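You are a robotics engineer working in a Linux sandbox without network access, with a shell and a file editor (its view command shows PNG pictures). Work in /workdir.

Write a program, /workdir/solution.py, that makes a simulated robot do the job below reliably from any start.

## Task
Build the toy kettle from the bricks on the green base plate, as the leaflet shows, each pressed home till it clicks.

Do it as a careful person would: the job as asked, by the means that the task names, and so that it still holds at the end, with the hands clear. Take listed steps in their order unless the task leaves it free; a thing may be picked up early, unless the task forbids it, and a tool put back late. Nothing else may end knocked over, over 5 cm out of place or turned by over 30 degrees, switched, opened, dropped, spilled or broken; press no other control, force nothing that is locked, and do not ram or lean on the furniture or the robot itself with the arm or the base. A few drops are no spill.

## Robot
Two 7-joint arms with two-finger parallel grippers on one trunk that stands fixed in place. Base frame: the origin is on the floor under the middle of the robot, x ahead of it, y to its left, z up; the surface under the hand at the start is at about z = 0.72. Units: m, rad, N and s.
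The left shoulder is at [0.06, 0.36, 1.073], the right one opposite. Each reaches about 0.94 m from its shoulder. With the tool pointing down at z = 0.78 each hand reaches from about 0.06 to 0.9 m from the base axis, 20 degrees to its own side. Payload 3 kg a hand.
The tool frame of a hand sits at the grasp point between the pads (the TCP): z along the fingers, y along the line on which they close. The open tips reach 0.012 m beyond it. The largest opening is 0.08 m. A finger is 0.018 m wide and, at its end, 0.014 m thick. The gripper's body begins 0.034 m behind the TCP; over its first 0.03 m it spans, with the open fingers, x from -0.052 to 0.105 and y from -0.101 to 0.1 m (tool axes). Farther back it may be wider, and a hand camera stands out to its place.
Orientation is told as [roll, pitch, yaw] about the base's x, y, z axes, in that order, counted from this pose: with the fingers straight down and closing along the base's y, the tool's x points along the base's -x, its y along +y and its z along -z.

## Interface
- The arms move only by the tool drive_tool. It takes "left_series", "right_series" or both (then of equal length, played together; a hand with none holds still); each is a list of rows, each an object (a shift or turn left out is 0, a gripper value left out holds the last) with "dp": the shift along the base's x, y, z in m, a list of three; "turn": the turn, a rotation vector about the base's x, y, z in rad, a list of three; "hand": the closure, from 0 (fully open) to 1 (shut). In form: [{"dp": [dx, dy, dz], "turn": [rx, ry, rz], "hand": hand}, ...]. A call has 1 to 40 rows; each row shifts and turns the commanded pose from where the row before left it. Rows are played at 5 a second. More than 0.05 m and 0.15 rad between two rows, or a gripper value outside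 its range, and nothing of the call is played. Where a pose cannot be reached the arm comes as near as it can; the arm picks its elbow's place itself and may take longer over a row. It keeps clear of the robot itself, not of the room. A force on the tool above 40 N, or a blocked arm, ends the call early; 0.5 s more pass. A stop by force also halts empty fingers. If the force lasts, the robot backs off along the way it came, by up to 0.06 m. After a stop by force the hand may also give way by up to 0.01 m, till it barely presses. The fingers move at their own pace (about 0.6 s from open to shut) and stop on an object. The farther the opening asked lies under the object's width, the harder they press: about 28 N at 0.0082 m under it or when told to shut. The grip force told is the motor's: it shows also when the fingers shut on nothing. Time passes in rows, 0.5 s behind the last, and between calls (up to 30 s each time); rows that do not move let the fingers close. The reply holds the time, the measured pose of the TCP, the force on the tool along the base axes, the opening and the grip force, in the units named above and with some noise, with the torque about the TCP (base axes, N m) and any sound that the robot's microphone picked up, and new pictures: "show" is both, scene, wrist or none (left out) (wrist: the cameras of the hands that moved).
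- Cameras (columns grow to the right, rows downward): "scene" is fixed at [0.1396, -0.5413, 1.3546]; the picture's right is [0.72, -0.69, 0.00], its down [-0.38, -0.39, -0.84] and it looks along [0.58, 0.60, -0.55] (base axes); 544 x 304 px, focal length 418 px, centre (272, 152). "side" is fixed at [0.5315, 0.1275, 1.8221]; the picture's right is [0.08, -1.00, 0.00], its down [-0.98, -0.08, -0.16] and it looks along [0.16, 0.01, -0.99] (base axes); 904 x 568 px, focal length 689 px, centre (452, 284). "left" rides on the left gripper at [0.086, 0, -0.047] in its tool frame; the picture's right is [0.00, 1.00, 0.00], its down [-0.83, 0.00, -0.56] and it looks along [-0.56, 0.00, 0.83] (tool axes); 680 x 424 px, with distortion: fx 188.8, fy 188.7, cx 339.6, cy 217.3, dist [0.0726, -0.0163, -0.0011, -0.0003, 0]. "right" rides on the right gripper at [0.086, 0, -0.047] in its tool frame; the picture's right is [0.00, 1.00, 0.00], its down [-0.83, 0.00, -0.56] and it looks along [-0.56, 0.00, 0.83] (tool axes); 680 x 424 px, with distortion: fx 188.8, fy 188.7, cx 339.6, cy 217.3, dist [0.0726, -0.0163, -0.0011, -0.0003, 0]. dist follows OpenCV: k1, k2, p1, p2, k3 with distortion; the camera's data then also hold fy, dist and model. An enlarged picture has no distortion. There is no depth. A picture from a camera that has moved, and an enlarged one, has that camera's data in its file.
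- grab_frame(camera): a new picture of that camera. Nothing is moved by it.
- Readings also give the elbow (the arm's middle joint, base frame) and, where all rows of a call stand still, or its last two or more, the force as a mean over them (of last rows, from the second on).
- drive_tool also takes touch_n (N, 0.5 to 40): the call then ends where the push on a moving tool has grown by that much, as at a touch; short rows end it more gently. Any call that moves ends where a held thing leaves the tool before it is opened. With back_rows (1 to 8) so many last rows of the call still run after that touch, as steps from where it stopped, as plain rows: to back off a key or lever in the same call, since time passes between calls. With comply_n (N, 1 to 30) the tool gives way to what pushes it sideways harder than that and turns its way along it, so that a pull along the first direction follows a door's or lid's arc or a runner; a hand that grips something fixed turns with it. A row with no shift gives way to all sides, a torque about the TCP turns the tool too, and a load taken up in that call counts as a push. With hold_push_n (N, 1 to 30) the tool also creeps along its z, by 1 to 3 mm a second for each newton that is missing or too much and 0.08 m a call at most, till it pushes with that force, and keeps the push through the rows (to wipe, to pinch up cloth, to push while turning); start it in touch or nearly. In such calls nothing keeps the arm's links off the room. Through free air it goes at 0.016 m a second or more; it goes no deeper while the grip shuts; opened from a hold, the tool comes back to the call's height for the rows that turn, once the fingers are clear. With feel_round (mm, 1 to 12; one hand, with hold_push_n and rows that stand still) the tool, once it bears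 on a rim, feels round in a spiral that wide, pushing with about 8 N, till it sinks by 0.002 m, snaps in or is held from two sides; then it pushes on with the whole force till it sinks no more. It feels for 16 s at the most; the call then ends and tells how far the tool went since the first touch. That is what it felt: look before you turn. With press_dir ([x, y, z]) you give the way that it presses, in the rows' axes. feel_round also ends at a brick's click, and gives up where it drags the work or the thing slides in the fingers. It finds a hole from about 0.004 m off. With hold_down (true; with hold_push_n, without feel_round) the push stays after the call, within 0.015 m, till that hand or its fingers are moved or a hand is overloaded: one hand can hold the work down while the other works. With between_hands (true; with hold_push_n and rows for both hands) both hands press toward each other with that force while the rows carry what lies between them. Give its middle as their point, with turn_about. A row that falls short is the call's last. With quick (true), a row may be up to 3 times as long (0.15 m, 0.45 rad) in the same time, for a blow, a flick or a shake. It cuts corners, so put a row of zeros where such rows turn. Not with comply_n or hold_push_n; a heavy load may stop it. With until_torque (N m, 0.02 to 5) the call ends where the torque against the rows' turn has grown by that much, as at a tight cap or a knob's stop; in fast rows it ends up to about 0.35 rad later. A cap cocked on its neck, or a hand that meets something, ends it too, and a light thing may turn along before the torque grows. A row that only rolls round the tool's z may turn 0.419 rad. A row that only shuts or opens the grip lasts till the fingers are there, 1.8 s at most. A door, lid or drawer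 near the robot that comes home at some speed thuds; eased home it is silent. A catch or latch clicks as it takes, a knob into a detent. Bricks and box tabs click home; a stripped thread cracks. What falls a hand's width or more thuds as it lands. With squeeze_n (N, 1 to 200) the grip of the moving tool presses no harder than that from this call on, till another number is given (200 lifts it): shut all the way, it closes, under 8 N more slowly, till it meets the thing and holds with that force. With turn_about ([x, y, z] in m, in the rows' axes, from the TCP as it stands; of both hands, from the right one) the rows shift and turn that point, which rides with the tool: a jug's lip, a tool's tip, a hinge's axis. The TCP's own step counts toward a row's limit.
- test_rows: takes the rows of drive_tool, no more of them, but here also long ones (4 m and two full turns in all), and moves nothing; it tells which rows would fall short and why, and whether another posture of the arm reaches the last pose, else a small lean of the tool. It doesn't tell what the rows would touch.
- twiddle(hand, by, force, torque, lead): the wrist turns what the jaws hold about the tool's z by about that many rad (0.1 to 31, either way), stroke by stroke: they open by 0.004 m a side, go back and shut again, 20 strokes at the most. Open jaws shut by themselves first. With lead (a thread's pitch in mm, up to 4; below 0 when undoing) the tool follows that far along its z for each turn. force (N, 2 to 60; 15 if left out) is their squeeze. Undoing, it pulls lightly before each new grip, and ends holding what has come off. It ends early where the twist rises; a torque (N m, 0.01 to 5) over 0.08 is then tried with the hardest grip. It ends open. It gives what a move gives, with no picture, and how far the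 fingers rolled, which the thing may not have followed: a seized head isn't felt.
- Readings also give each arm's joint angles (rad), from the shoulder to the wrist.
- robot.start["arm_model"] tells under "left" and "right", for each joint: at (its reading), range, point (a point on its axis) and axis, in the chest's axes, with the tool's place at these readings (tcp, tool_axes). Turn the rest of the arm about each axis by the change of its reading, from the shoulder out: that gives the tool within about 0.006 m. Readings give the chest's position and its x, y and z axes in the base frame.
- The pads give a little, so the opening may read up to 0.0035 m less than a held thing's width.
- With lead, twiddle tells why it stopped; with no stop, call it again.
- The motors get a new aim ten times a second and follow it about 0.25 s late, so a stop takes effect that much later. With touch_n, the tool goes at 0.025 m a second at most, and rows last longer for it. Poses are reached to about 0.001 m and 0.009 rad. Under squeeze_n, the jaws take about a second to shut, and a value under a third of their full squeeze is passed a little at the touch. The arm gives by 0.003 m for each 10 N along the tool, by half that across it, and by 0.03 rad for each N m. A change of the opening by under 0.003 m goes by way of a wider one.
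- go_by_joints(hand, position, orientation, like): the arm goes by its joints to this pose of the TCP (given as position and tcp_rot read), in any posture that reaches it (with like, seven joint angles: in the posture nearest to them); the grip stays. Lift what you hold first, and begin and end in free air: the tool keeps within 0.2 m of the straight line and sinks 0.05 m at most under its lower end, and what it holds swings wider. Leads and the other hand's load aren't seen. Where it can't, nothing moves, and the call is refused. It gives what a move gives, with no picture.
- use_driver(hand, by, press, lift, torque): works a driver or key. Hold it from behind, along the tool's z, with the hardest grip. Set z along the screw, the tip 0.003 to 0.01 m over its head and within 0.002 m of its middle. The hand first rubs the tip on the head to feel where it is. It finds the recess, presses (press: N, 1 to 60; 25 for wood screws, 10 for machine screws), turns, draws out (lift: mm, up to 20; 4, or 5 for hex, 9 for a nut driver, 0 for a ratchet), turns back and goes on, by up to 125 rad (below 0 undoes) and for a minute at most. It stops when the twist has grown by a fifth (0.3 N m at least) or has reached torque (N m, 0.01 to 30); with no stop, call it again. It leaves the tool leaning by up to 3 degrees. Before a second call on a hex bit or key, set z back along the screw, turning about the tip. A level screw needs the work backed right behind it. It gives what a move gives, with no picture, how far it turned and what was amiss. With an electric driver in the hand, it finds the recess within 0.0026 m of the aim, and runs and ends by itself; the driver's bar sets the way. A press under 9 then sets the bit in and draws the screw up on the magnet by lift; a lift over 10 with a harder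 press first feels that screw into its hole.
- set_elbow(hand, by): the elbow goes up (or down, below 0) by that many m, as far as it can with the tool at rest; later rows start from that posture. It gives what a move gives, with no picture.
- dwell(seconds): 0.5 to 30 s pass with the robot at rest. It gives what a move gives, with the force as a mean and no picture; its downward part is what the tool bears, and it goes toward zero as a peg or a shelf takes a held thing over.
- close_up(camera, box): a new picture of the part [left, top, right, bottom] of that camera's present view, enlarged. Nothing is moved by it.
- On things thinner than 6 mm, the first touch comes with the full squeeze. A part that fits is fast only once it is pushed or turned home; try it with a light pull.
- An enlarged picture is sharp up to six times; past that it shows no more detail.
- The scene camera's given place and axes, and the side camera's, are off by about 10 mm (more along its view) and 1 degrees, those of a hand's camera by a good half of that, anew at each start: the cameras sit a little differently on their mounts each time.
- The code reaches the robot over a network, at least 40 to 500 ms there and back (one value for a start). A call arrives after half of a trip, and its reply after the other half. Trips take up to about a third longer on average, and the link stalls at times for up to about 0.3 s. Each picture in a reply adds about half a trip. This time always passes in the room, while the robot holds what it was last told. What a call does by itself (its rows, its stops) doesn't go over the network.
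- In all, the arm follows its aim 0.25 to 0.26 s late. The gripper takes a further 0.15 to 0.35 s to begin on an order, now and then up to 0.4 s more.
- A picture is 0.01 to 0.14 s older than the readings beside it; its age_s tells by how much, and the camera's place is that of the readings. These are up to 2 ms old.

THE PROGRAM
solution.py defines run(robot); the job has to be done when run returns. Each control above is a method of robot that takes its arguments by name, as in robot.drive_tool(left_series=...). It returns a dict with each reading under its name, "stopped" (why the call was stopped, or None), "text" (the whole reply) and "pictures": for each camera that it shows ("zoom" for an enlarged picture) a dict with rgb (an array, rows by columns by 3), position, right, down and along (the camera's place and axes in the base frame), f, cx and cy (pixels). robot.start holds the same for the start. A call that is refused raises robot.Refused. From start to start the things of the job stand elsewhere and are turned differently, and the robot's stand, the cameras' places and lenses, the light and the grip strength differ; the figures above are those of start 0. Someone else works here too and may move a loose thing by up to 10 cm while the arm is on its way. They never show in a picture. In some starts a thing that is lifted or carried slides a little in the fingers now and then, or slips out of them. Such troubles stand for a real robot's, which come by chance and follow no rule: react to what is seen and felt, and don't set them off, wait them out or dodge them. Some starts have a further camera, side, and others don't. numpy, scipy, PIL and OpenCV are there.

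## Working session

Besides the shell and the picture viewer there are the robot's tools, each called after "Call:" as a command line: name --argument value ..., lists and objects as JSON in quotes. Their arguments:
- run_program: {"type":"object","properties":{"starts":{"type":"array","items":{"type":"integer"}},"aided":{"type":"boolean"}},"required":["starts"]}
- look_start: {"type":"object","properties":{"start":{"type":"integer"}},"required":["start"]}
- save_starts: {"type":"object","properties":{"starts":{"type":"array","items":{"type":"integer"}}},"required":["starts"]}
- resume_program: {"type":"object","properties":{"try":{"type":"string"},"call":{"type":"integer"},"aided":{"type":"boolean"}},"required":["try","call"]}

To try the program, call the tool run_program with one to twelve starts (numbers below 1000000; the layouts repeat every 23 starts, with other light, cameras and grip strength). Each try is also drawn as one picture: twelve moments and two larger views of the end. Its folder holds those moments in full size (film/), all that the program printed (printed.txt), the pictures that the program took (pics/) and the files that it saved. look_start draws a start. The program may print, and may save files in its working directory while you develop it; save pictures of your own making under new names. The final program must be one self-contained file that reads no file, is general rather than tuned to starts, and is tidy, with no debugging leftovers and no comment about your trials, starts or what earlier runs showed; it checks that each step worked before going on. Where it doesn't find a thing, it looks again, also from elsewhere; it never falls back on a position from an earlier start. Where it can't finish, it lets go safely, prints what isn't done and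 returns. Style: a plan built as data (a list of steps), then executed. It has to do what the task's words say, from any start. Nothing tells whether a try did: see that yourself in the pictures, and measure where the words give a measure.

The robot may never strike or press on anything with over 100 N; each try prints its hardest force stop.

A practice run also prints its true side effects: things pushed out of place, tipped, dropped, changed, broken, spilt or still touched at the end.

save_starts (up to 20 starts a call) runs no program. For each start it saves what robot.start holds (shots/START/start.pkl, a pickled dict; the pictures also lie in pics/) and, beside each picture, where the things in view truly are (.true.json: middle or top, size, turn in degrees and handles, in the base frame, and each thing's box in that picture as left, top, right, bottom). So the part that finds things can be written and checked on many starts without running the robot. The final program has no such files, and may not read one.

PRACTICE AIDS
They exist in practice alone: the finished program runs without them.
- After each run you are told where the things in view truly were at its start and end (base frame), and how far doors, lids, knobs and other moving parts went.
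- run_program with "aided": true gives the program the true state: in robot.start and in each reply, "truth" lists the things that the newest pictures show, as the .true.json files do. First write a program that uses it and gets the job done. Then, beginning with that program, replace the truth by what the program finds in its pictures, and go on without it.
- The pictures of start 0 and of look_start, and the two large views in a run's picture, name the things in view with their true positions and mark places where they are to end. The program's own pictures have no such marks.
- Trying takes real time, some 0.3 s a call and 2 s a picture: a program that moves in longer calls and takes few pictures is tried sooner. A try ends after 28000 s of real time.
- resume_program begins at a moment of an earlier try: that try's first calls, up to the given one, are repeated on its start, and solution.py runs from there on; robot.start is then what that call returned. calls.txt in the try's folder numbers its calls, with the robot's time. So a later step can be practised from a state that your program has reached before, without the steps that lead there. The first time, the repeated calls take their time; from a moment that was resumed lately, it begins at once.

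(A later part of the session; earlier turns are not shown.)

```bash
cd /workdir; sed -n 80,400p all.txt | cut -c1-110; mkdir -p tmp; python3 -c "
import pickle,cv2,numpy as np
for cam,sc in (('side',0.55),('scene',0.9)):
  for b in range(2):
    ims=[]
    for s in range(b*12,b*12+12):
        d=pickle.load(open(f'shots/{s}/start.pkl','rb'))
        im=cv2.resize(d['pictures'][cam]['rgb'][:,:,::-1],None,fx=sc,fy=sc,interpolation=cv2.INTER_AREA)
        cv2.putText(im,str(s),(5,20),0,0.7,(0,0,255),2)
        ims.append(im)
    cv2.imwrite(f'tmp/{cam}{b}.png',np.vstack([np.hstack(ims[i*3:i*3+3]) for i in range(4)]))
"
```

```text
     green base plate [0.808, 0.105, 0.725] [0.16, 0.096, 0.011] -63.0 0
     red two-by-six brick [0.763, -0.285, 0.732] [0.096, 0.032, 0.023] -53.0 0
     red two-by-eight brick [0.775, 0.331, 0.732] [0.128, 0.032, 0.023] -91.0 0
     white two-by-two brick [0.749, -0.136, 0.732] [0.032, 0.032, 0.023] 115.0 0
     red two-by-two sloped brick [0.88, 0.332, 0.732] [0.032, 0.032, 0.023] -89.0 0
     red two-by-two sloped brick [0.91, 0.262, 0.732] [0.032, 0.032, 0.023] 90.0 0
     red two-by-two sloped brick [0.724, 0.388, 0.732] [0.032, 0.032, 0.023] -72.0 0
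     yellow two-by-two building plate [0.682, -0.128, 0.725] [0.032, 0.032, 0.011] -83.0 0
     blue one-by-two brick [0.686, 0.238, 0.732] [0.032, 0.016, 0.023] 84.0 0
     blue one-by-two brick [0.752, 0.459, 0.732] [0.032, 0.016, 0.023] 110.0 0
     blue two-by-four arch brick [0.724, -0.04, 0.732] [0.064, 0.032, 0.023] -85.0 0
     yellow two-by-two building plate [0.646, 0.305, 0.725] [0.032, 0.032, 0.011] 76.0 0
== 7 ['scene', 'right', 'left', 'side'] [0.5126, 0.4418, 1.0267] [0.5583, -0.1044, 1.0275] [0.0001, -0.0, 1.07
     green base plate [0.732, 0.085, 0.725] [0.16, 0.096, 0.011] -77.0 0
     red two-by-six brick [0.774, -0.22, 0.732] [0.096, 0.032, 0.023] -85.0 0
     red two-by-eight brick [0.765, 0.283, 0.732] [0.128, 0.032, 0.023] -98.0 0
     white two-by-two brick [0.832, -0.106, 0.732] [0.032, 0.032, 0.023] 72.0 0
     red two-by-two sloped brick [0.848, 0.436, 0.732] [0.032, 0.032, 0.023] -63.0 0
     red two-by-two sloped brick [0.837, 0.254, 0.732] [0.032, 0.032, 0.023] 73.0 0
     red two-by-two sloped brick [0.735, 0.403, 0.732] [0.032, 0.032, 0.023] -94.0 0
     yellow two-by-two building plate [0.624, -0.106, 0.725] [0.032, 0.032, 0.011] -115.0 0
     blue one-by-two brick [0.66, 0.342, 0.732] [0.032, 0.016, 0.023] 77.0 0
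     blue one-by-two brick [0.699, 0.464, 0.732] [0.032, 0.016, 0.023] 100.0 0
     blue two-by-four arch brick [0.757, -0.09, 0.732] [0.064, 0.032, 0.023] -74.0 0
     yellow two-by-two building plate [0.681, 0.265, 0.725] [0.032, 0.032, 0.011] 74.0 0
== 8 ['scene', 'right', 'left', 'side'] [0.4267, 0.345, 1.0252] [0.6416, -0.177, 1.0307] [-0.0001, -0.0, 1.073
     green base plate [0.77, 0.049, 0.725] [0.16, 0.096, 0.011] -75.0 0
     red two-by-six brick [0.834, -0.204, 0.732] [0.096, 0.032, 0.023] -116.0 0
     red two-by-eight brick [0.756, 0.359, 0.732] [0.128, 0.032, 0.023] -67.0 0
     white two-by-two brick [0.866, -0.11, 0.732] [0.032, 0.032, 0.023] 54.0 0
     red two-by-two sloped brick [0.907, 0.397, 0.732] [0.032, 0.032, 0.023] -106.0 0
     red two-by-two sloped brick [0.841, 0.288, 0.732] [0.032, 0.032, 0.023] 124.0 0
     red two-by-two sloped brick [0.846, 0.373, 0.732] [0.032, 0.032, 0.023] -98.0 0
     yellow two-by-two building plate [0.628, -0.116, 0.725] [0.032, 0.032, 0.011] -69.0 0
     blue one-by-two brick [0.634, 0.348, 0.732] [0.032, 0.016, 0.023] 107.0 0
     blue one-by-two brick [0.718, 0.461, 0.732] [0.032, 0.016, 0.023] 72.0 0
     blue two-by-four arch brick [0.656, -0.028, 0.732] [0.064, 0.032, 0.023] -102.0 0
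     yellow two-by-two building plate [0.694, 0.258, 0.725] [0.032, 0.032, 0.011] 98.0 0
== 9 ['scene', 'right', 'left', 'side'] [0.4869, 0.4084, 1.0363] [0.6779, -0.1335, 0.9666] [-0.0, -0.0002, 1.0
     green base plate [0.752, 0.068, 0.725] [0.16, 0.096, 0.011] -70.0 0
     red two-by-six brick [0.772, -0.282, 0.732] [0.096, 0.032, 0.023] -85.0 0
     red two-by-eight brick [0.757, 0.321, 0.732] [0.128, 0.032, 0.023] -79.0 0
     white two-by-two brick [0.785, -0.064, 0.732] [0.032, 0.032, 0.023] 107.0 0
     red two-by-two sloped brick [0.838, 0.483, 0.732] [0.032, 0.032, 0.023] -87.0 0
     red two-by-two sloped brick [0.769, 0.208, 0.732] [0.032, 0.032, 0.023] 113.0 0
     red two-by-two sloped brick [0.824, 0.356, 0.732] [0.032, 0.032, 0.023] -116.0 0
     yellow two-by-two building plate [0.706, -0.135, 0.725] [0.032, 0.032, 0.011] -114.0 0
     blue one-by-two brick [0.638, 0.276, 0.732] [0.032, 0.016, 0.023] 110.0 0
     blue one-by-two brick [0.669, 0.41, 0.732] [0.032, 0.016, 0.023] 108.0 0
     blue two-by-four arch brick [0.771, -0.137, 0.732] [0.064, 0.032, 0.023] -81.0 0
     yellow two-by-two building plate [0.692, 0.248, 0.725] [0.032, 0.032, 0.011] 93.0 0
== 10 ['scene', 'right', 'left', 'side'] [0.4344, 0.3629, 1.0067] [0.4825, -0.0508, 1.0152] [0.0001, -0.0001, 
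     green base plate [0.798, 0.08, 0.725] [0.16, 0.096, 0.011] -59.0 0
     red two-by-six brick [0.68, -0.256, 0.732] [0.096, 0.032, 0.023] -63.0 0
     red two-by-eight brick [0.757, 0.267, 0.732] [0.128, 0.032, 0.023] -82.0 0
     white two-by-two brick [0.782, -0.112, 0.732] [0.032, 0.032, 0.023] 78.0 0
     red two-by-two sloped brick [0.859, 0.461, 0.732] [0.032, 0.032, 0.023] -85.0 0
     red two-by-two sloped brick [0.845, 0.27, 0.732] [0.032, 0.032, 0.023] 75.0 0
     red two-by-two sloped brick [0.748, 0.411, 0.732] [0.032, 0.032, 0.023] -98.0 0
     yellow two-by-two building plate [0.731, -0.051, 0.725] [0.032, 0.032, 0.011] -110.0 0
     blue one-by-two brick [0.675, 0.387, 0.732] [0.032, 0.016, 0.023] 59.0 0
     blue one-by-two brick [0.763, 0.501, 0.732] [0.032, 0.016, 0.023] 100.0 0
     blue two-by-four arch brick [0.64, -0.036, 0.732] [0.064, 0.032, 0.023] -107.0 0
     yellow two-by-two building plate [0.674, 0.218, 0.725] [0.032, 0.032, 0.011] 116.0 0
== 11 ['scene', 'right', 'left', 'side'] [0.5001, 0.4182, 1.0017] [0.5381, -0.0421, 0.9837] [-0.0001, -0.0001,
     green base plate [0.782, 0.086, 0.725] [0.16, 0.096, 0.011] -70.0 0
     red two-by-six brick [0.802, -0.246, 0.732] [0.096, 0.032, 0.023] -91.0 0
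     red two-by-eight brick [0.735, 0.398, 0.732] [0.128, 0.032, 0.023] -91.0 0
     white two-by-two brick [0.848, -0.103, 0.732] [0.032, 0.032, 0.023] 96.0 0
     red two-by-two sloped brick [0.925, 0.392, 0.732] [0.032, 0.032, 0.023] -59.0 0
     red two-by-two sloped brick [0.801, 0.245, 0.732] [0.032, 0.032, 0.023] 103.0 0
     red two-by-two sloped brick [0.81, 0.404, 0.732] [0.032, 0.032, 0.023] -112.0 0
     yellow two-by-two building plate [0.696, -0.141, 0.725] [0.032, 0.032, 0.011] -81.0 0
     blue one-by-two brick [0.676, 0.348, 0.732] [0.032, 0.016, 0.023] 120.0 0
     blue one-by-two brick [0.657, 0.441, 0.732] [0.032, 0.016, 0.023] 122.0 0
     blue two-by-four arch brick [0.757, -0.09, 0.732] [0.064, 0.032, 0.023] -105.0 0
     yellow two-by-two building plate [0.727, 0.284, 0.725] [0.032, 0.032, 0.011] 126.0 0
== 12 ['scene', 'right', 'left', 'side'] [0.4545, 0.3773, 1.0469] [0.4824, -0.0518, 1.0346] [0.0001, -0.0, 1.0
     green base plate [0.819, 0.113, 0.725] [0.16, 0.096, 0.011] -85.0 0
     red two-by-six brick [0.668, -0.258, 0.732] [0.096, 0.032, 0.023] -81.0 0
     red two-by-eight brick [0.885, 0.329, 0.732] [0.128, 0.032, 0.023] -95.0 0
     white two-by-two brick [0.794, -0.031, 0.732] [0.032, 0.032, 0.023] 68.0 0
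     red two-by-two sloped brick [0.772, 0.435, 0.732] [0.032, 0.032, 0.023] -96.0 0
     red two-by-two sloped brick [0.725, 0.217, 0.732] [0.032, 0.032, 0.023] 53.0 0
     red two-by-two sloped brick [0.783, 0.355, 0.732] [0.032, 0.032, 0.023] -99.0 0
     yellow two-by-two building plate [0.718, -0.151, 0.725] [0.032, 0.032, 0.011] -94.0 0
     blue one-by-two brick [0.686, 0.373, 0.732] [0.032, 0.016, 0.023] 56.0 0
     blue one-by-two brick [0.644, 0.364, 0.732] [0.032, 0.016, 0.023] 77.0 0
     blue two-by-four arch brick [0.718, 0.006, 0.732] [0.064, 0.032, 0.023] -99.0 0
     yellow two-by-two building plate [0.641, 0.183, 0.725] [0.032, 0.032, 0.011] 118.0 0
== 13 ['scene', 'right', 'left', 'side'] [0.4211, 0.3578, 0.9693] [0.4942, -0.1431, 1.0604] [0.0, 0.0, 1.073] 
     green base plate [0.76, 0.098, 0.725] [0.16, 0.096, 0.011] -108.0 0
     red two-by-six brick [0.847, -0.264, 0.732] [0.096, 0.032, 0.023] -95.0 0
     red two-by-eight brick [0.751, 0.424, 0.732] [0.128, 0.032, 0.023] -69.0 0
     white two-by-two brick [0.853, -0.042, 0.732] [0.032, 0.032, 0.023] 60.0 0
     red two-by-two sloped brick [0.893, 0.35, 0.732] [0.032, 0.032, 0.023] -52.0 0
     red two-by-two sloped brick [0.756, 0.223, 0.732] [0.032, 0.032, 0.023] 77.0 0
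     red two-by-two sloped brick [0.811, 0.268, 0.732] [0.032, 0.032, 0.023] -73.0 0
     yellow two-by-two building plate [0.639, -0.121, 0.725] [0.032, 0.032, 0.011] -109.0 0
     blue one-by-two brick [0.614, 0.363, 0.732] [0.032, 0.016, 0.023] 92.0 0
     blue one-by-two brick [0.641, 0.413, 0.732] [0.032, 0.016, 0.023] 114.0 0
     blue two-by-four arch brick [0.752, -0.104, 0.732] [0.064, 0.032, 0.023] -99.0 0
     yellow two-by-two building plate [0.715, 0.309, 0.725] [0.032, 0.032, 0.011] 110.0 0
== 14 ['scene', 'right', 'left', 'side'] [0.5356, 0.3116, 1.0375] [0.6807, -0.1319, 1.0529] [0.0001, -0.0001, 
     green base plate [0.756, 0.113, 0.725] [0.16, 0.096, 0.011] -96.0 0
     red two-by-six brick [0.73, -0.283, 0.732] [0.096, 0.032, 0.023] -91.0 0
     red two-by-eight brick [0.765, 0.415, 0.732] [0.128, 0.032, 0.023] -96.0 0
     white two-by-two brick [0.799, -0.119, 0.732] [0.032, 0.032, 0.023] 69.0 0
     red two-by-two sloped brick [0.88, 0.409, 0.732] [0.032, 0.032, 0.023] -100.0 0
     red two-by-two sloped brick [0.763, 0.229, 0.732] [0.032, 0.032, 0.023] 94.0 0
     red two-by-two sloped brick [0.83, 0.295, 0.732] [0.032, 0.032, 0.023] -125.0 0
     yellow two-by-two building plate [0.648, -0.097, 0.725] [0.032, 0.032, 0.011] -100.0 0
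     blue one-by-two brick [0.662, 0.342, 0.732] [0.032, 0.016, 0.023] 72.0 0
     blue one-by-two brick [0.616, 0.36, 0.732] [0.032, 0.016, 0.023] 114.0 0
     blue two-by-four arch brick [0.752, -0.046, 0.732] [0.064, 0.032, 0.023] -85.0 0
     yellow two-by-two building plate [0.626, 0.194, 0.725] [0.032, 0.032, 0.011] 63.0 0
     toy kettle leaflet [0.988, 0.059, 0.853] [0.42, 0.193, 0.265] -94.0 0
== 15 ['scene', 'right', 'left', 'side'] [0.5818, 0.3459, 0.9778] [0.481, -0.0636, 0.9948] [-0.0001, 0.0002, 1
     green base plate [0.78, 0.089, 0.725] [0.16, 0.096, 0.011] -88.0 0
     red two-by-six brick [0.773, -0.243, 0.732] [0.096, 0.032, 0.023] -82.0 0
     red two-by-eight brick [0.768, 0.368, 0.732] [0.128, 0.032, 0.023] -87.0 0
     white two-by-two brick [0.864, -0.034, 0.732] [0.032, 0.032, 0.023] 81.0 0
     red two-by-two sloped brick [0.849, 0.436, 0.732] [0.032, 0.032, 0.023] -87.0 0
     red two-by-two sloped brick [0.913, 0.279, 0.732] [0.032, 0.032, 0.023] 115.0 0
     red two-by-two sloped brick [0.794, 0.269, 0.732] [0.032, 0.032, 0.023] -73.0 0
     yellow two-by-two building plate [0.63, 0.008, 0.725] [0.032, 0.032, 0.011] -106.0 0
     blue one-by-two brick [0.642, 0.366, 0.732] [0.032, 0.016, 0.023] 105.0 0
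     blue one-by-two brick [0.67, 0.421, 0.732] [0.032, 0.016, 0.023] 96.0 0
     blue two-by-four arch brick [0.751, -0.119, 0.732] [0.064, 0.032, 0.023] -77.0 0
     yellow two-by-two building plate [0.665, 0.295, 0.725] [0.032, 0.032, 0.011] 83.0 0
== 16 ['scene', 'right', 'left', 'side'] [0.4997, 0.3421, 0.996] [0.4818, -0.0575, 0.9814] [0.0, -0.0001, 1.07
     green base plate [0.769, 0.077, 0.725] [0.16, 0.096, 0.011] -104.0 0
     red two-by-six brick [0.739, -0.258, 0.732] [0.096, 0.032, 0.023] -101.0 0
     red two-by-eight brick [0.733, 0.406, 0.732] [0.128, 0.032, 0.023] -97.0 0
     white two-by-two brick [0.838, -0.125, 0.732] [0.032, 0.032, 0.023] 106.0 0
     red two-by-two sloped brick [0.879, 0.426, 0.732] [0.032, 0.032, 0.023] -114.0 0
     red two-by-two sloped brick [0.807, 0.213, 0.732] [0.032, 0.032, 0.023] 100.0 0
     red two-by-two sloped brick [0.796, 0.336, 0.732] [0.032, 0.032, 0.023] -122.0 0
     yellow two-by-two building plate [0.64, -0.035, 0.725] [0.032, 0.032, 0.011] -85.0 0
     blue one-by-two brick [0.745, 0.292, 0.732] [0.032, 0.016, 0.023] 102.0 0
     blue one-by-two brick [0.663, 0.47, 0.732] [0.032, 0.016, 0.023] 91.0 0
     blue two-by-four arch brick [0.768, -0.087, 0.732] [0.064, 0.032, 0.023] -92.0 0
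     yellow two-by-two building plate [0.634, 0.182, 0.725] [0.032, 0.032, 0.011] 67.0 0
== 17 ['scene', 'right', 'left', 'side'] [0.4101, 0.3242, 0.9587] [0.6791, -0.1174, 0.9876] [-0.0, -0.0001, 1.
     green base plate [0.77, 0.098, 0.725] [0.16, 0.096, 0.011] -74.0 0
     red two-by-six brick [0.741, -0.255, 0.732] [0.096, 0.032, 0.023] -88.0 0
     red two-by-eight brick [0.75, 0.427, 0.732] [0.128, 0.032, 0.023] -66.0 0
     white two-by-two brick [0.817, -0.145, 0.732] [0.032, 0.032, 0.023] 73.0 0
     red two-by-two sloped brick [0.885, 0.398, 0.732] [0.032, 0.032, 0.023] -115.0 0
     red two-by-two sloped brick [0.835, 0.222, 0.732] [0.032, 0.032, 0.023] 97.0 0
     red two-by-two sloped brick [0.837, 0.299, 0.732] [0.032, 0.032, 0.023] -81.0 0
     yellow two-by-two building plate [0.696, -0.041, 0.725] [0.032, 0.032, 0.011] -91.0 0
     blue one-by-two brick [0.745, 0.261, 0.732] [0.032, 0.016, 0.023] 93.0 0
     blue one-by-two brick [0.632, 0.339, 0.732] [0.032, 0.016, 0.023] 74.0 0
     blue two-by-four arch brick [0.752, -0.132, 0.732] [0.064, 0.032, 0.023] -96.0 0
     yellow two-by-two building plate [0.758, 0.315, 0.725] [0.032, 0.032, 0.011] 71.0 0
     toy kettle leaflet [1.037, 0.083, 0.853] [0.42, 0.193, 0.265] -103.0 0
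== 18 ['scene', 'right', 'left', 'side'] [0.4344, 0.292, 1.0131] [0.4833, -0.0441, 1.0213] [-0.0001, 0.0003, 1
     green base plate [0.746, 0.114, 0.725] [0.16, 0.096, 0.011] -92.0 0
     red two-by-six brick [0.787, -0.251, 0.732] [0.096, 0.032, 0.023] -57.0 0
     red two-by-eight brick [0.768, 0.336, 0.732] [0.128, 0.032, 0.023] -88.0 0
     white two-by-two brick [0.786, -0.054, 0.732] [0.032, 0.032, 0.023] 101.0 0
     red two-by-two sloped brick [0.921, 0.403, 0.732] [0.032, 0.032, 0.023] -77.0 0
     red two-by-two sloped brick [0.867, 0.252, 0.732] [0.032, 0.032, 0.023] 118.0 0
     red two-by-two sloped brick [0.838, 0.319, 0.732] [0.032, 0.032, 0.023] -72.0 0
     yellow two-by-two building plate [0.743, -0.136, 0.725] [0.032, 0.032, 0.011] -71.0 0
     blue one-by-two brick [0.673, 0.371, 0.732] [0.032, 0.016, 0.023] 103.0 0
     blue one-by-two brick [0.702, 0.444, 0.732] [0.032, 0.016, 0.023] 128.0 0
     blue two-by-four arch brick [0.63, -0.087, 0.732] [0.064, 0.032, 0.023] -72.0 0
     yellow two-by-two building plate [0.654, 0.312, 0.725] [0.032, 0.032, 0.011] 109.0 0
== 19 ['scene', 'right', 'left', 'side'] [0.5189, 0.3927, 1.0473] [0.5625, -0.1277, 1.0155] [-0.0, -0.0, 1.073
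     green base plate [0.777, 0.09, 0.725] [0.16, 0.096, 0.011] -60.0 0
     red two-by-six brick [0.759, -0.288, 0.732] [0.096, 0.032, 0.023] -71.0 0
     red two-by-eight brick [0.753, 0.306, 0.732] [0.128, 0.032, 0.023] -87.0 0
     white two-by-two brick [0.864, -0.116, 0.732] [0.032, 0.032, 0.023] 86.0 0
     red two-by-two sloped brick [0.938, 0.415, 0.732] [0.032, 0.032, 0.023] -89.0 0
     red two-by-two sloped brick [0.816, 0.229, 0.732] [0.032, 0.032, 0.023] 89.0 0
     red two-by-two sloped brick [0.82, 0.359, 0.732] [0.032, 0.032, 0.023] -70.0 0
     yellow two-by-two building plate [0.692, -0.038, 0.725] [0.032, 0.032, 0.011] -75.0 0
     blue one-by-two brick [0.698, 0.343, 0.732] [0.032, 0.016, 0.023] 80.0 0
     blue one-by-two brick [0.634, 0.351, 0.732] [0.032, 0.016, 0.023] 68.0 0
     blue two-by-four arch brick [0.768, -0.091, 0.732] [0.064, 0.032, 0.023] -103.0 0
     yellow two-by-two building plate [0.623, 0.282, 0.725] [0.032, 0.032, 0.011] 89.0 0
== 20 ['scene', 'right', 'left', 'side'] [0.5048, 0.2742, 0.9974] [0.625, -0.1887, 1.061] [-0.0001, -0.0, 1.07
     green base plate [0.769, 0.037, 0.725] [0.16, 0.096, 0.011] -100.0 0
     red two-by-six brick [0.811, -0.263, 0.732] [0.096, 0.032, 0.023] -80.0 0
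     red two-by-eight brick [0.758, 0.354, 0.732] [0.128, 0.032, 0.023] -74.0 0
     white two-by-two brick [0.791, -0.113, 0.732] [0.032, 0.032, 0.023] 109.0 0
     red two-by-two sloped brick [0.935, 0.303, 0.732] [0.032, 0.032, 0.023] -107.0 0
     red two-by-two sloped brick [0.753, 0.229, 0.732] [0.032, 0.032, 0.023] 62.0 0
     red two-by-two sloped brick [0.879, 0.308, 0.732] [0.032, 0.032, 0.023] -61.0 0
     yellow two-by-two building plate [0.686, -0.15, 0.725] [0.032, 0.032, 0.011] -85.0 0
     blue one-by-two brick [0.693, 0.371, 0.732] [0.032, 0.016, 0.023] 116.0 0
     blue one-by-two brick [0.704, 0.457, 0.732] [0.032, 0.016, 0.023] 98.0 0
     blue two-by-four arch brick [0.634, -0.048, 0.732] [0.064, 0.032, 0.023] -78.0 0
     yellow two-by-two building plate [0.669, 0.224, 0.725] [0.032, 0.032, 0.011] 73.0 0
== 21 ['scene', 'right', 'left', 'side'] [0.4943, 0.3348, 1.0499] [0.5273, -0.1199, 1.0573] [-0.0001, -0.0001,
     green base plate [0.781, 0.106, 0.725] [0.16, 0.096, 0.011] -84.0 0
     red two-by-six brick [0.768, -0.275, 0.732] [0.096, 0.032, 0.023] -95.0 0
     red two-by-eight brick [0.755, 0.423, 0.732] [0.128, 0.032, 0.023] -114.0 0
     white two-by-two brick [0.864, -0.116, 0.732] [0.032, 0.032, 0.023] 106.0 0
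     red two-by-two sloped brick [0.856, 0.454, 0.732] [0.032, 0.032, 0.023] -97.0 0
     red two-by-two sloped brick [0.828, 0.24, 0.732] [0.032, 0.032, 0.023] 101.0 0
     red two-by-two sloped brick [0.734, 0.238, 0.732] [0.032, 0.032, 0.023] -80.0 0
     yellow two-by-two building plate [0.638, -0.034, 0.725] [0.032, 0.032, 0.011] -87.0 0
     blue one-by-two brick [0.771, 0.3, 0.732] [0.032, 0.016, 0.023] 78.0 0
     blue one-by-two brick [0.616, 0.314, 0.732] [0.032, 0.016, 0.023] 106.0 0
     blue two-by-four arch brick [0.746, -0.125, 0.732] [0.064, 0.032, 0.023] -107.0 0
     yellow two-by-two building plate [0.677, 0.226, 0.725] [0.032, 0.032, 0.011] 130.0 0
== 22 ['scene', 'right', 'left', 'side'] [0.4742, 0.372, 0.9577] [0.6064, -0.1071, 1.0114] [-0.0, 0.0001, 1.07
     green base plate [0.754, 0.096, 0.725] [0.16, 0.096, 0.011] -66.0 0
     red two-by-six brick [0.766, -0.268, 0.732] [0.096, 0.032, 0.023] -61.0 0
     red two-by-eight brick [0.761, 0.369, 0.732] [0.128, 0.032, 0.023] -90.0 0
     white two-by-two brick [0.847, -0.11, 0.732] [0.032, 0.032, 0.023] 69.0 0
     red two-by-two sloped brick [0.934, 0.382, 0.732] [0.032, 0.032, 0.023] -111.0 0
     red two-by-two sloped brick [0.842, 0.241, 0.732] [0.032, 0.032, 0.023] 97.0 0
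     red two-by-two sloped brick [0.844, 0.388, 0.732] [0.032, 0.032, 0.023] -75.0 0
     yellow two-by-two building plate [0.708, -0.157, 0.725] [0.032, 0.032, 0.011] -68.0 0
     blue one-by-two brick [0.626, 0.288, 0.732] [0.032, 0.016, 0.023] 58.0 0
     blue one-by-two brick [0.714, 0.486, 0.732] [0.032, 0.016, 0.023] 65.0 0
     blue two-by-four arch brick [0.746, -0.086, 0.732] [0.064, 0.032, 0.023] -105.0 0
     yellow two-by-two building plate [0.689, 0.316, 0.725] [0.032, 0.032, 0.011] 77.0 0
== 23 ['scene', 'right', 'left', 'side'] [0.4154, 0.3525, 1.0597] [0.648, -0.1241, 0.9922] [0.0, -0.0, 1.073] 
     green base plate [0.742, 0.093, 0.725] [0.16, 0.096, 0.011] -98.0 0
     red two-by-six brick [0.798, -0.287, 0.732] [0.096, 0.032, 0.023] -96.0 0
     red two-by-eight brick [0.769, 0.264, 0.732] [0.128, 0.032, 0.023] -79.0 0
     white two-by-two brick [0.856, -0.145, 0.732] [0.032, 0.032, 0.023] 112.0 0
     red two-by-two sloped brick [0.778, 0.471, 0.732] [0.032, 0.032, 0.023] -94.0 0
     red two-by-two sloped brick [0.855, 0.261, 0.732] [0.032, 0.032, 0.023] 124.0 0
     red two-by-two sloped brick [0.848, 0.336, 0.732] [0.032, 0.032, 0.023] -83.0 0
     yellow two-by-two building plate [0.792, -0.166, 0.725] [0.032, 0.032, 0.011] -67.0 0
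     blue one-by-two brick [0.633, 0.334, 0.732] [0.032, 0.016, 0.023] 84.0 0
     blue one-by-two brick [0.614, 0.421, 0.732] [0.032, 0.016, 0.023] 73.0 0
     blue two-by-four arch brick [0.763, -0.081, 0.732] [0.064, 0.032, 0.023] -54.0 0
     yellow two-by-two building plate [0.679, 0.292, 0.725] [0.032, 0.032, 0.011] 86.0 0
== 24 ['scene', 'right', 'left', 'side'] [0.4843, 0.4238, 0.9975] [0.5289, -0.0878, 1.0049] [-0.0002, -0.0001,
     green base plate [0.748, 0.081, 0.725] [0.16, 0.096, 0.011] -125.0 0
     red two-by-six brick [0.658, -0.236, 0.732] [0.096, 0.032, 0.023] -56.0 0
     red two-by-eight brick [0.743, 0.408, 0.732] [0.128, 0.032, 0.023] -101.0 0
     white two-by-two brick [0.744, -0.071, 0.732] [0.032, 0.032, 0.023] 106.0 0
     red two-by-two sloped brick [0.914, 0.39, 0.732] [0.032, 0.032, 0.023] -57.0 0
     red two-by-two sloped brick [0.814, 0.231, 0.732] [0.032, 0.032, 0.023] 122.0 0
     red two-by-two sloped brick [0.824, 0.397, 0.732] [0.032, 0.032, 0.023] -103.0 0
     yellow two-by-two building plate [0.708, -0.135, 0.725] [0.032, 0.032, 0.011] -85.0 0
     blue one-by-two brick [0.642, 0.373, 0.732] [0.032, 0.016, 0.023] 97.0 0
     blue one-by-two brick [0.687, 0.464, 0.732] [0.032, 0.016, 0.023] 80.0 0
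     blue two-by-four arch brick [0.89, -0.079, 0.732] [0.064, 0.032, 0.023] -78.0 0
     yellow two-by-two building plate [0.666, 0.275, 0.725] [0.032, 0.032, 0.011] 90.0 0
== 25 ['scene', 'right', 'left', 'side'] [0.462, 0.357, 0.9684] [0.6219, -0.1532, 0.9663] [-0.0002, -0.0, 1.07
     green base plate [0.786, 0.051, 0.725] [0.16, 0.096, 0.011] -89.0 0
     red two-by-six brick [0.845, -0.194, 0.732] [0.096, 0.032, 0.023] -66.0 0
     red two-by-eight brick [0.755, 0.314, 0.732] [0.128, 0.032, 0.023] -108.0 0
     white two-by-two brick [0.773, -0.087, 0.732] [0.032, 0.032, 0.023] 52.0 0
     red two-by-two sloped brick [0.938, 0.323, 0.732] [0.032, 0.032, 0.023] -77.0 0
     red two-by-two sloped brick [0.739, 0.201, 0.732] [0.032, 0.032, 0.023] 119.0 0
     red two-by-two sloped brick [0.855, 0.34, 0.732] [0.032, 0.032, 0.023] -92.0 0
     yellow two-by-two building plate [0.654, -0.105, 0.725] [0.032, 0.032, 0.011] -118.0 0
     blue one-by-two brick [0.72, 0.428, 0.732] [0.032, 0.016, 0.023] 60.0 0
     blue one-by-two brick [0.644, 0.35, 0.732] [0.032, 0.016, 0.023] 120.0 0
     blue two-by-four arch brick [0.663, -0.013, 0.732] [0.064, 0.032, 0.023] -97.0 0
     yellow two-by-two building plate [0.659, 0.212, 0.725] [0.032, 0.032, 0.011] 68.0 0
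== 26 ['scene', 'right', 'left', 'side'] [0.4895, 0.3917, 0.9612] [0.5637, -0.1522, 1.0235] [0.0001, 0.0, 1.07
     green base plate [0.784, 0.062, 0.725] [0.16, 0.096, 0.011] -58.0 0
     red two-by-six brick [0.7, -0.278, 0.732] [0.096, 0.032, 0.023] -78.0 0
     red two-by-eight brick [0.757, 0.39, 0.732] [0.128, 0.032, 0.023] -112.0 0
     white two-by-two brick [0.824, -0.114, 0.732] [0.032, 0.032, 0.023] 72.0 0
     red two-by-two sloped brick [0.888, 0.429, 0.732] [0.032, 0.032, 0.023] -92.0 0
     red two-by-two sloped brick [0.76, 0.192, 0.732] [0.032, 0.032, 0.023] 112.0 0
     red two-by-two sloped brick [0.859, 0.278, 0.732] [0.032, 0.032, 0.023] -83.0 0
     yellow two-by-two building plate [0.649, -0.037, 0.725] [0.032, 0.032, 0.011] -104.0 0
     blue one-by-two brick [0.646, 0.373, 0.732] [0.032, 0.016, 0.023] 86.0 0
     blue one-by-two brick [0.691, 0.462, 0.732] [0.032, 0.016, 0.023] 108.0 0
     blue two-by-four arch brick [0.759, -0.152, 0.732] [0.064, 0.032, 0.023] -85.0 0
     yellow two-by-two building plate [0.628, 0.166, 0.725] [0.032, 0.032, 0.011] 106.0 0
== 27 ['scene', 'right', 'left', 'side'] [0.4761, 0.3389, 1.0032] [0.5234, -0.0964, 1.0152] [0.0002, 0.0002, 1
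     green base plate [0.75, 0.105, 0.725] [0.16, 0.096, 0.011] -97.0 0
     red two-by-six brick [0.676, -0.27, 0.732] [0.096, 0.032, 0.023] -105.0 0
     red two-by-eight brick [0.741, 0.415, 0.732] [0.128, 0.032, 0.023] -96.0 0
     white two-by-two brick [0.797, -0.081, 0.732] [0.032, 0.032, 0.023] 111.0 0
     red two-by-two sloped brick [0.886, 0.47, 0.732] [0.032, 0.032, 0.023] -90.0 0
     red two-by-two sloped brick [0.926, 0.299, 0.732] [0.032, 0.032, 0.023] 84.0 0
     red two-by-two sloped brick [0.767, 0.26, 0.732] [0.032, 0.032, 0.023] -94.0 0
     yellow two-by-two building plate [0.672, -0.021, 0.725] [0.032, 0.032, 0.011] -58.0 0
     blue one-by-two brick [0.76, 0.311, 0.732] [0.032, 0.016, 0.023] 60.0 0
     blue one-by-two brick [0.679, 0.393, 0.732] [0.032, 0.016, 0.023] 98.0 0
     blue two-by-four arch brick [0.851, -0.009, 0.732] [0.064, 0.032, 0.023] -85.0 0
     yellow two-by-two building plate [0.705, 0.289, 0.725] [0.032, 0.032, 0.011] 83.0 0
```

View /workdir/tmp/side0.png

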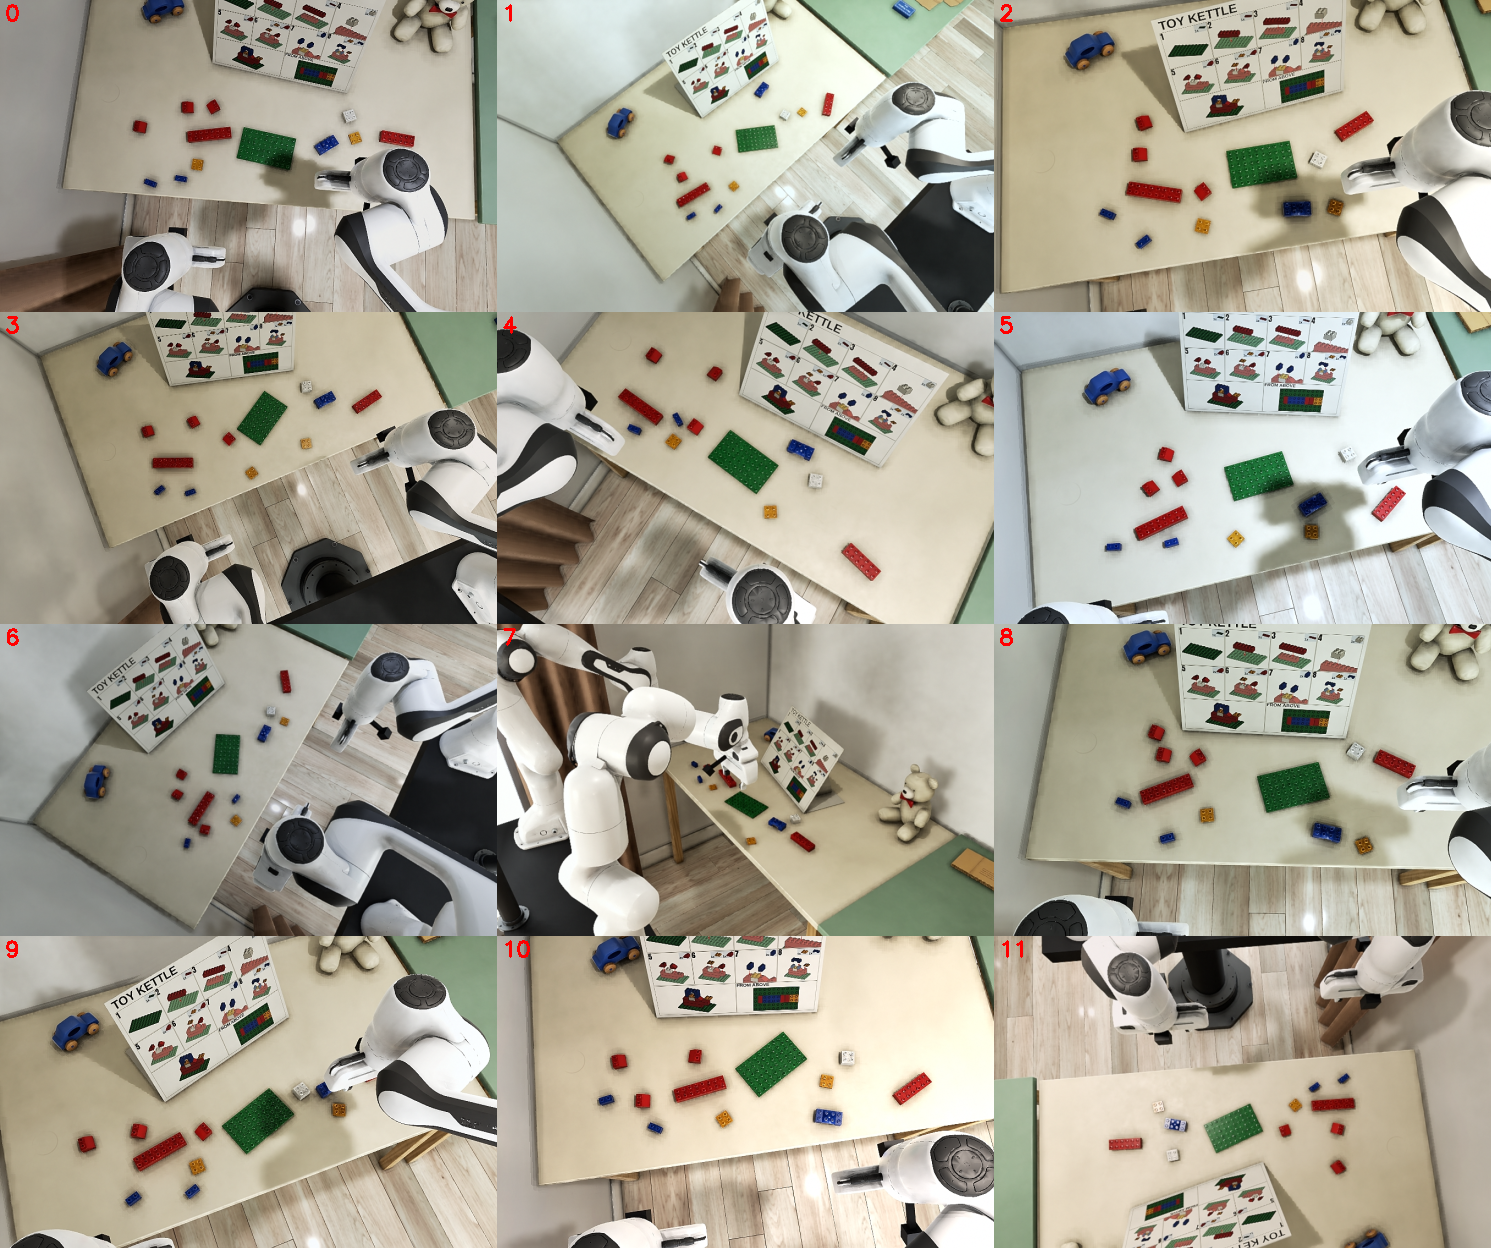

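View /workdir/tmp/side1.png

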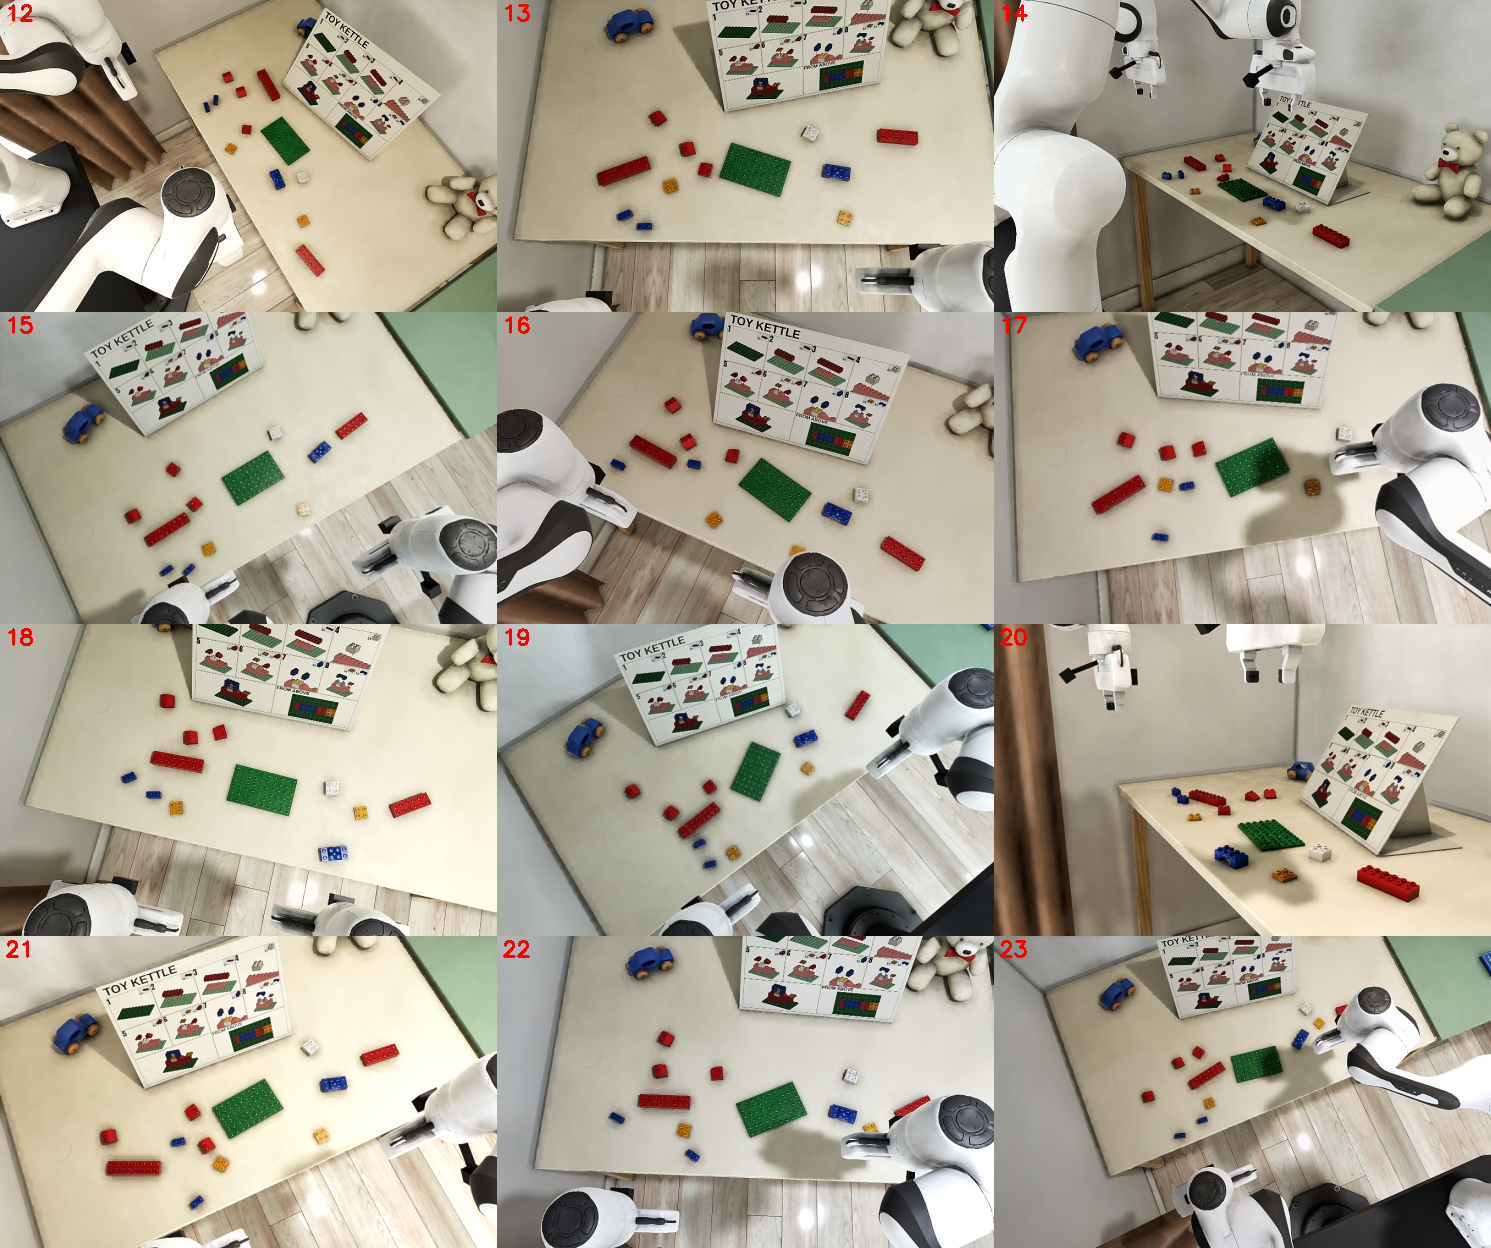

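```bash
cd /workdir; cat > solution.py <<'E'
import numpy as np, cv2
def run(robot):
    def zoom(cam, box, name):
        r = robot.close_up(camera=cam, box=box)
        p = r['pictures']['zoom']
        print(name, {k:(v if k!='rgb' else v.shape) for k,v in p.items()}, r['t'] if 't' in r else None)
        cv2.imwrite(name+'.png', p['rgb'][:,:,::-1])
    zoom('side', [270,0,650,250], 'leaf_side')
    p = np.array(robot.start['right_position'])
    goal = np.array([0.80,0.05,0.92])
    n=12
    r = robot.drive_tool(right_series=[{'dp':list((goal-p)/n),'turn':[0,-0.45/n,0]} for _ in range(n)], show='both')
    print(r['text'])
    print(r.keys())
    cv2.imwrite('wrist.png', r['pictures']['right']['rgb'][:,:,::-1])
    zoom('right', [200,100,480,400], 'leaf_w')
E
```

```text
(no output)
```

Call:
run_program --starts '[2]' --aided true

```text
start 2: the program ran to its end; ended at 3 s after 3 calls; force stops 0; side effects: none; picture: runs/003_start2/film.png
truly, at the start (base frame, m): green base plate middle [0.786, 0.051, 0.725], turned -89.0 degrees; red two-by-six brick middle [0.845, -0.194, 0.732], turned -66.0 degrees; red two-by-eight brick middle [0.755, 0.314, 0.732], turned -108.0 degrees; white two-by-two brick middle [0.773, -0.087, 0.732], turned 52.0 degrees; red two-by-two sloped brick middle [0.938, 0.323, 0.732], turned -77.0 degrees; red two-by-two sloped brick middle [0.739, 0.201, 0.732], turned 119.0 degrees; red two-by-two sloped brick middle [0.855, 0.34, 0.732], turned -92.0 degrees; yellow two-by-two building plate middle [0.654, -0.105, 0.725], turned -118.0 degrees; blue one-by-two brick middle [0.72, 0.428, 0.732], turned 60.0 degrees; blue one-by-two brick middle [0.644, 0.35, 0.732], turned 120.0 degrees; blue two-by-four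 arch brick middle [0.663, -0.013, 0.732], turned -97.0 degrees; yellow two-by-two building plate middle [0.659, 0.212, 0.725], turned 68.0 degrees
truly, at the end (base frame, m): green base plate middle [0.786, 0.051, 0.725], turned -89.0 degrees; red two-by-six brick middle [0.845, -0.194, 0.732], turned -66.0 degrees; red two-by-eight brick middle [0.755, 0.314, 0.732], turned -108.0 degrees; white two-by-two brick middle [0.773, -0.087, 0.732], turned 52.0 degrees; red two-by-two sloped brick middle [0.938, 0.323, 0.732], turned -77.0 degrees; red two-by-two sloped brick middle [0.739, 0.201, 0.732], turned 119.0 degrees; red two-by-two sloped brick middle [0.855, 0.34, 0.732], turned -92.0 degrees; yellow two-by-two building plate middle [0.654, -0.105, 0.725], turned -118.0 degrees; blue one-by-two brick middle [0.72, 0.428, 0.732], turned 60.0 degrees; blue one-by-two brick middle [0.644, 0.35, 0.732], turned 120.0 degrees; blue two-by-four arch brick middle [0.663, -0.013, 0.732], turned -97.0 degrees; yellow two-by-two building plate middle [0.659, 0.212, 0.725], turned 68.0 degrees; toy kettle leaflet middle [1.017, 0.029, 0.853], turned -83.0 degrees
leaf_side {'position': array([0.5057, 0.1373, 1.7178]), 'right': array([-0.1543, -0.988 ,  0.    ]), 'down': array([-0.9425,  0.1472, -0.2999]), 'along': array([ 0.2963, -0.0463, -0.954 ]), 'f': 1772.8, 'cx': 433.8, 'cy': 645.2, 'age_s': 0.034, 'rgb': (568, 904, 3)} None
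t: 3.1
left_position: [0.4496, 0.2983, 1.0284]
left_tcp_rot: [0.0, 0.0, 0.0]
left_force: [0.4, 0.4, 0.2]
left_ft_torque: [0.0, 0.01, 0.01]
left_opening: 0.0801
left_grasp_force: 0.1
left_joint angles: [0.075, -0.417, 0.08, 2.618, 0.04, 0.939, 0.126]
left_elbow: [0.0068, 0.3572, 1.3939]
right_position: [0.7986, 0.0504, 0.9186]
right_tcp_rot: [0.004, -0.447, -0.007]
right_force: [-0.9, -0.1, 0.3]
right_ft_torque: [0.01, 0.01, 0.02]
right_opening: 0.08
right_grasp_force: 0.0
right_joint angles: [0.56, 0.979, -0.04, 1.072, -0.291, 0.724, 0.731]
right_elbow: [0.3222, -0.1996, 1.1811]
right joints allow a turn about the tool's z of: [1.571, -4.538]
chest position: [-0.0003, 0.0002, 1.0731]
chest axes: [[1.0, 0.0, 0.0002], [0.0, 1.0, 0.0], [-0.0002, 0.0, 1.0]]
dict_keys(['stopped', 'text', 't', 'left_position', 'left_tcp_rot', 'left_force', 'left_ft_torque', 'left_opening', 'left_grasp_force', 'left_joint angles', 'left_elbow', 'right_position', 'right_tcp_rot', 'right_force', 'right_ft_torque', 'right_opening', 'right_grasp_force', 'right_joint angles', 'right_elbow', "right joints allow a turn about the tool's z of", 'chest position', 'chest axes', 'truth', 'pictures'])
leaf_w {'position': array([0.7003, 0.0512, 0.9246]), 'right': array([0.0032, 1.    , 0.0034]), 'down': array([ 0.5036, -0.0046,  0.8639]), 'along': array([ 0.8639, -0.0011, -0.5036]), 'f': 276.7, 'cx': 339.2, 'cy': 167.5, 'age_s': 0.029, 'rgb': (423, 680, 3)} None
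```

```bash
cd /workdir; ls -R runs/003_start2; cat runs/003_start2/calls.txt | cut -c1-300
```

```text
runs/003_start2:
calls.txt
film
film.png
leaf_side.png
leaf_w.png
pics
printed.txt
solution.py
wrist.png

runs/003_start2/film:
00_0s.png
01_0s.png
02_0s.png
03_3s.png
04_3s.png
05_3s.png
06_3s.png
07_3s.png
08_3s.png
09_3s.png
10_3s.png
11_3s.png

runs/003_start2/pics:
000_left.json
000_left.png
000_right.json
000_right.png
000_scene.json
000_scene.png
000_side.json
000_side.png
001_zoom.json
001_zoom.png
002_right.json
002_right.png
002_scene.json
002_scene.png
003_zoom.json
003_zoom.png
1 0.1 s close_up
2 3.1 s drive_tool
3 3.3 s close_up
```

View /workdir/runs/003_start2/leaf_side.png

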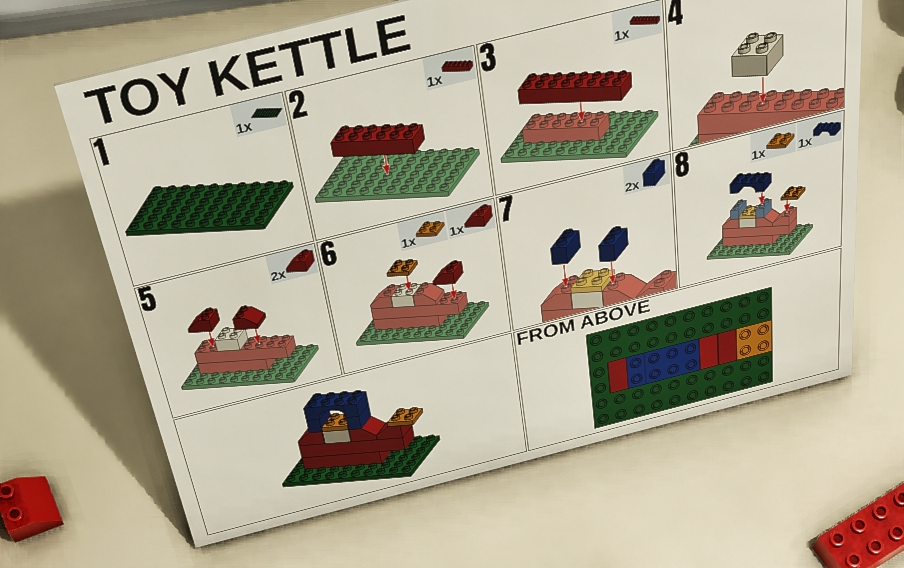

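View /workdir/runs/003_start2/wrist.png

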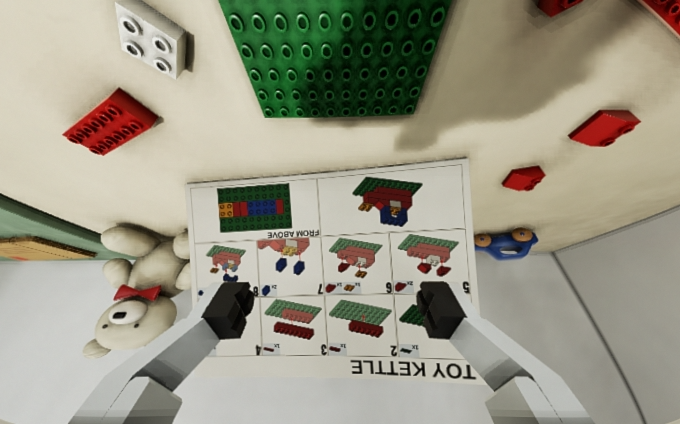

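```bash
cd /workdir; cat > solution.py <<'E'
import numpy as np, cv2
def run(robot):
    def zoom(cam, box, name):
        r = robot.close_up(camera=cam, box=box)
        p = r['pictures']['zoom']
        cv2.imwrite(name+'.png', p['rgb'][:,:,::-1])
    zoom('side', [300,40,450,135], 'a')
    zoom('side', [440,5,630,125], 'b')
    zoom('side', [320,100,480,200], 'c')
    zoom('side', [470,60,630,160], 'd')
    zoom('side', [370,150,480,220], 'e')
    zoom('side', [490,115,620,195], 'f')
    zoom('side', [235,205,295,245], 'g')
    zoom('side', [510,355,590,405], 'h')
E
```

```text
(no output)
```

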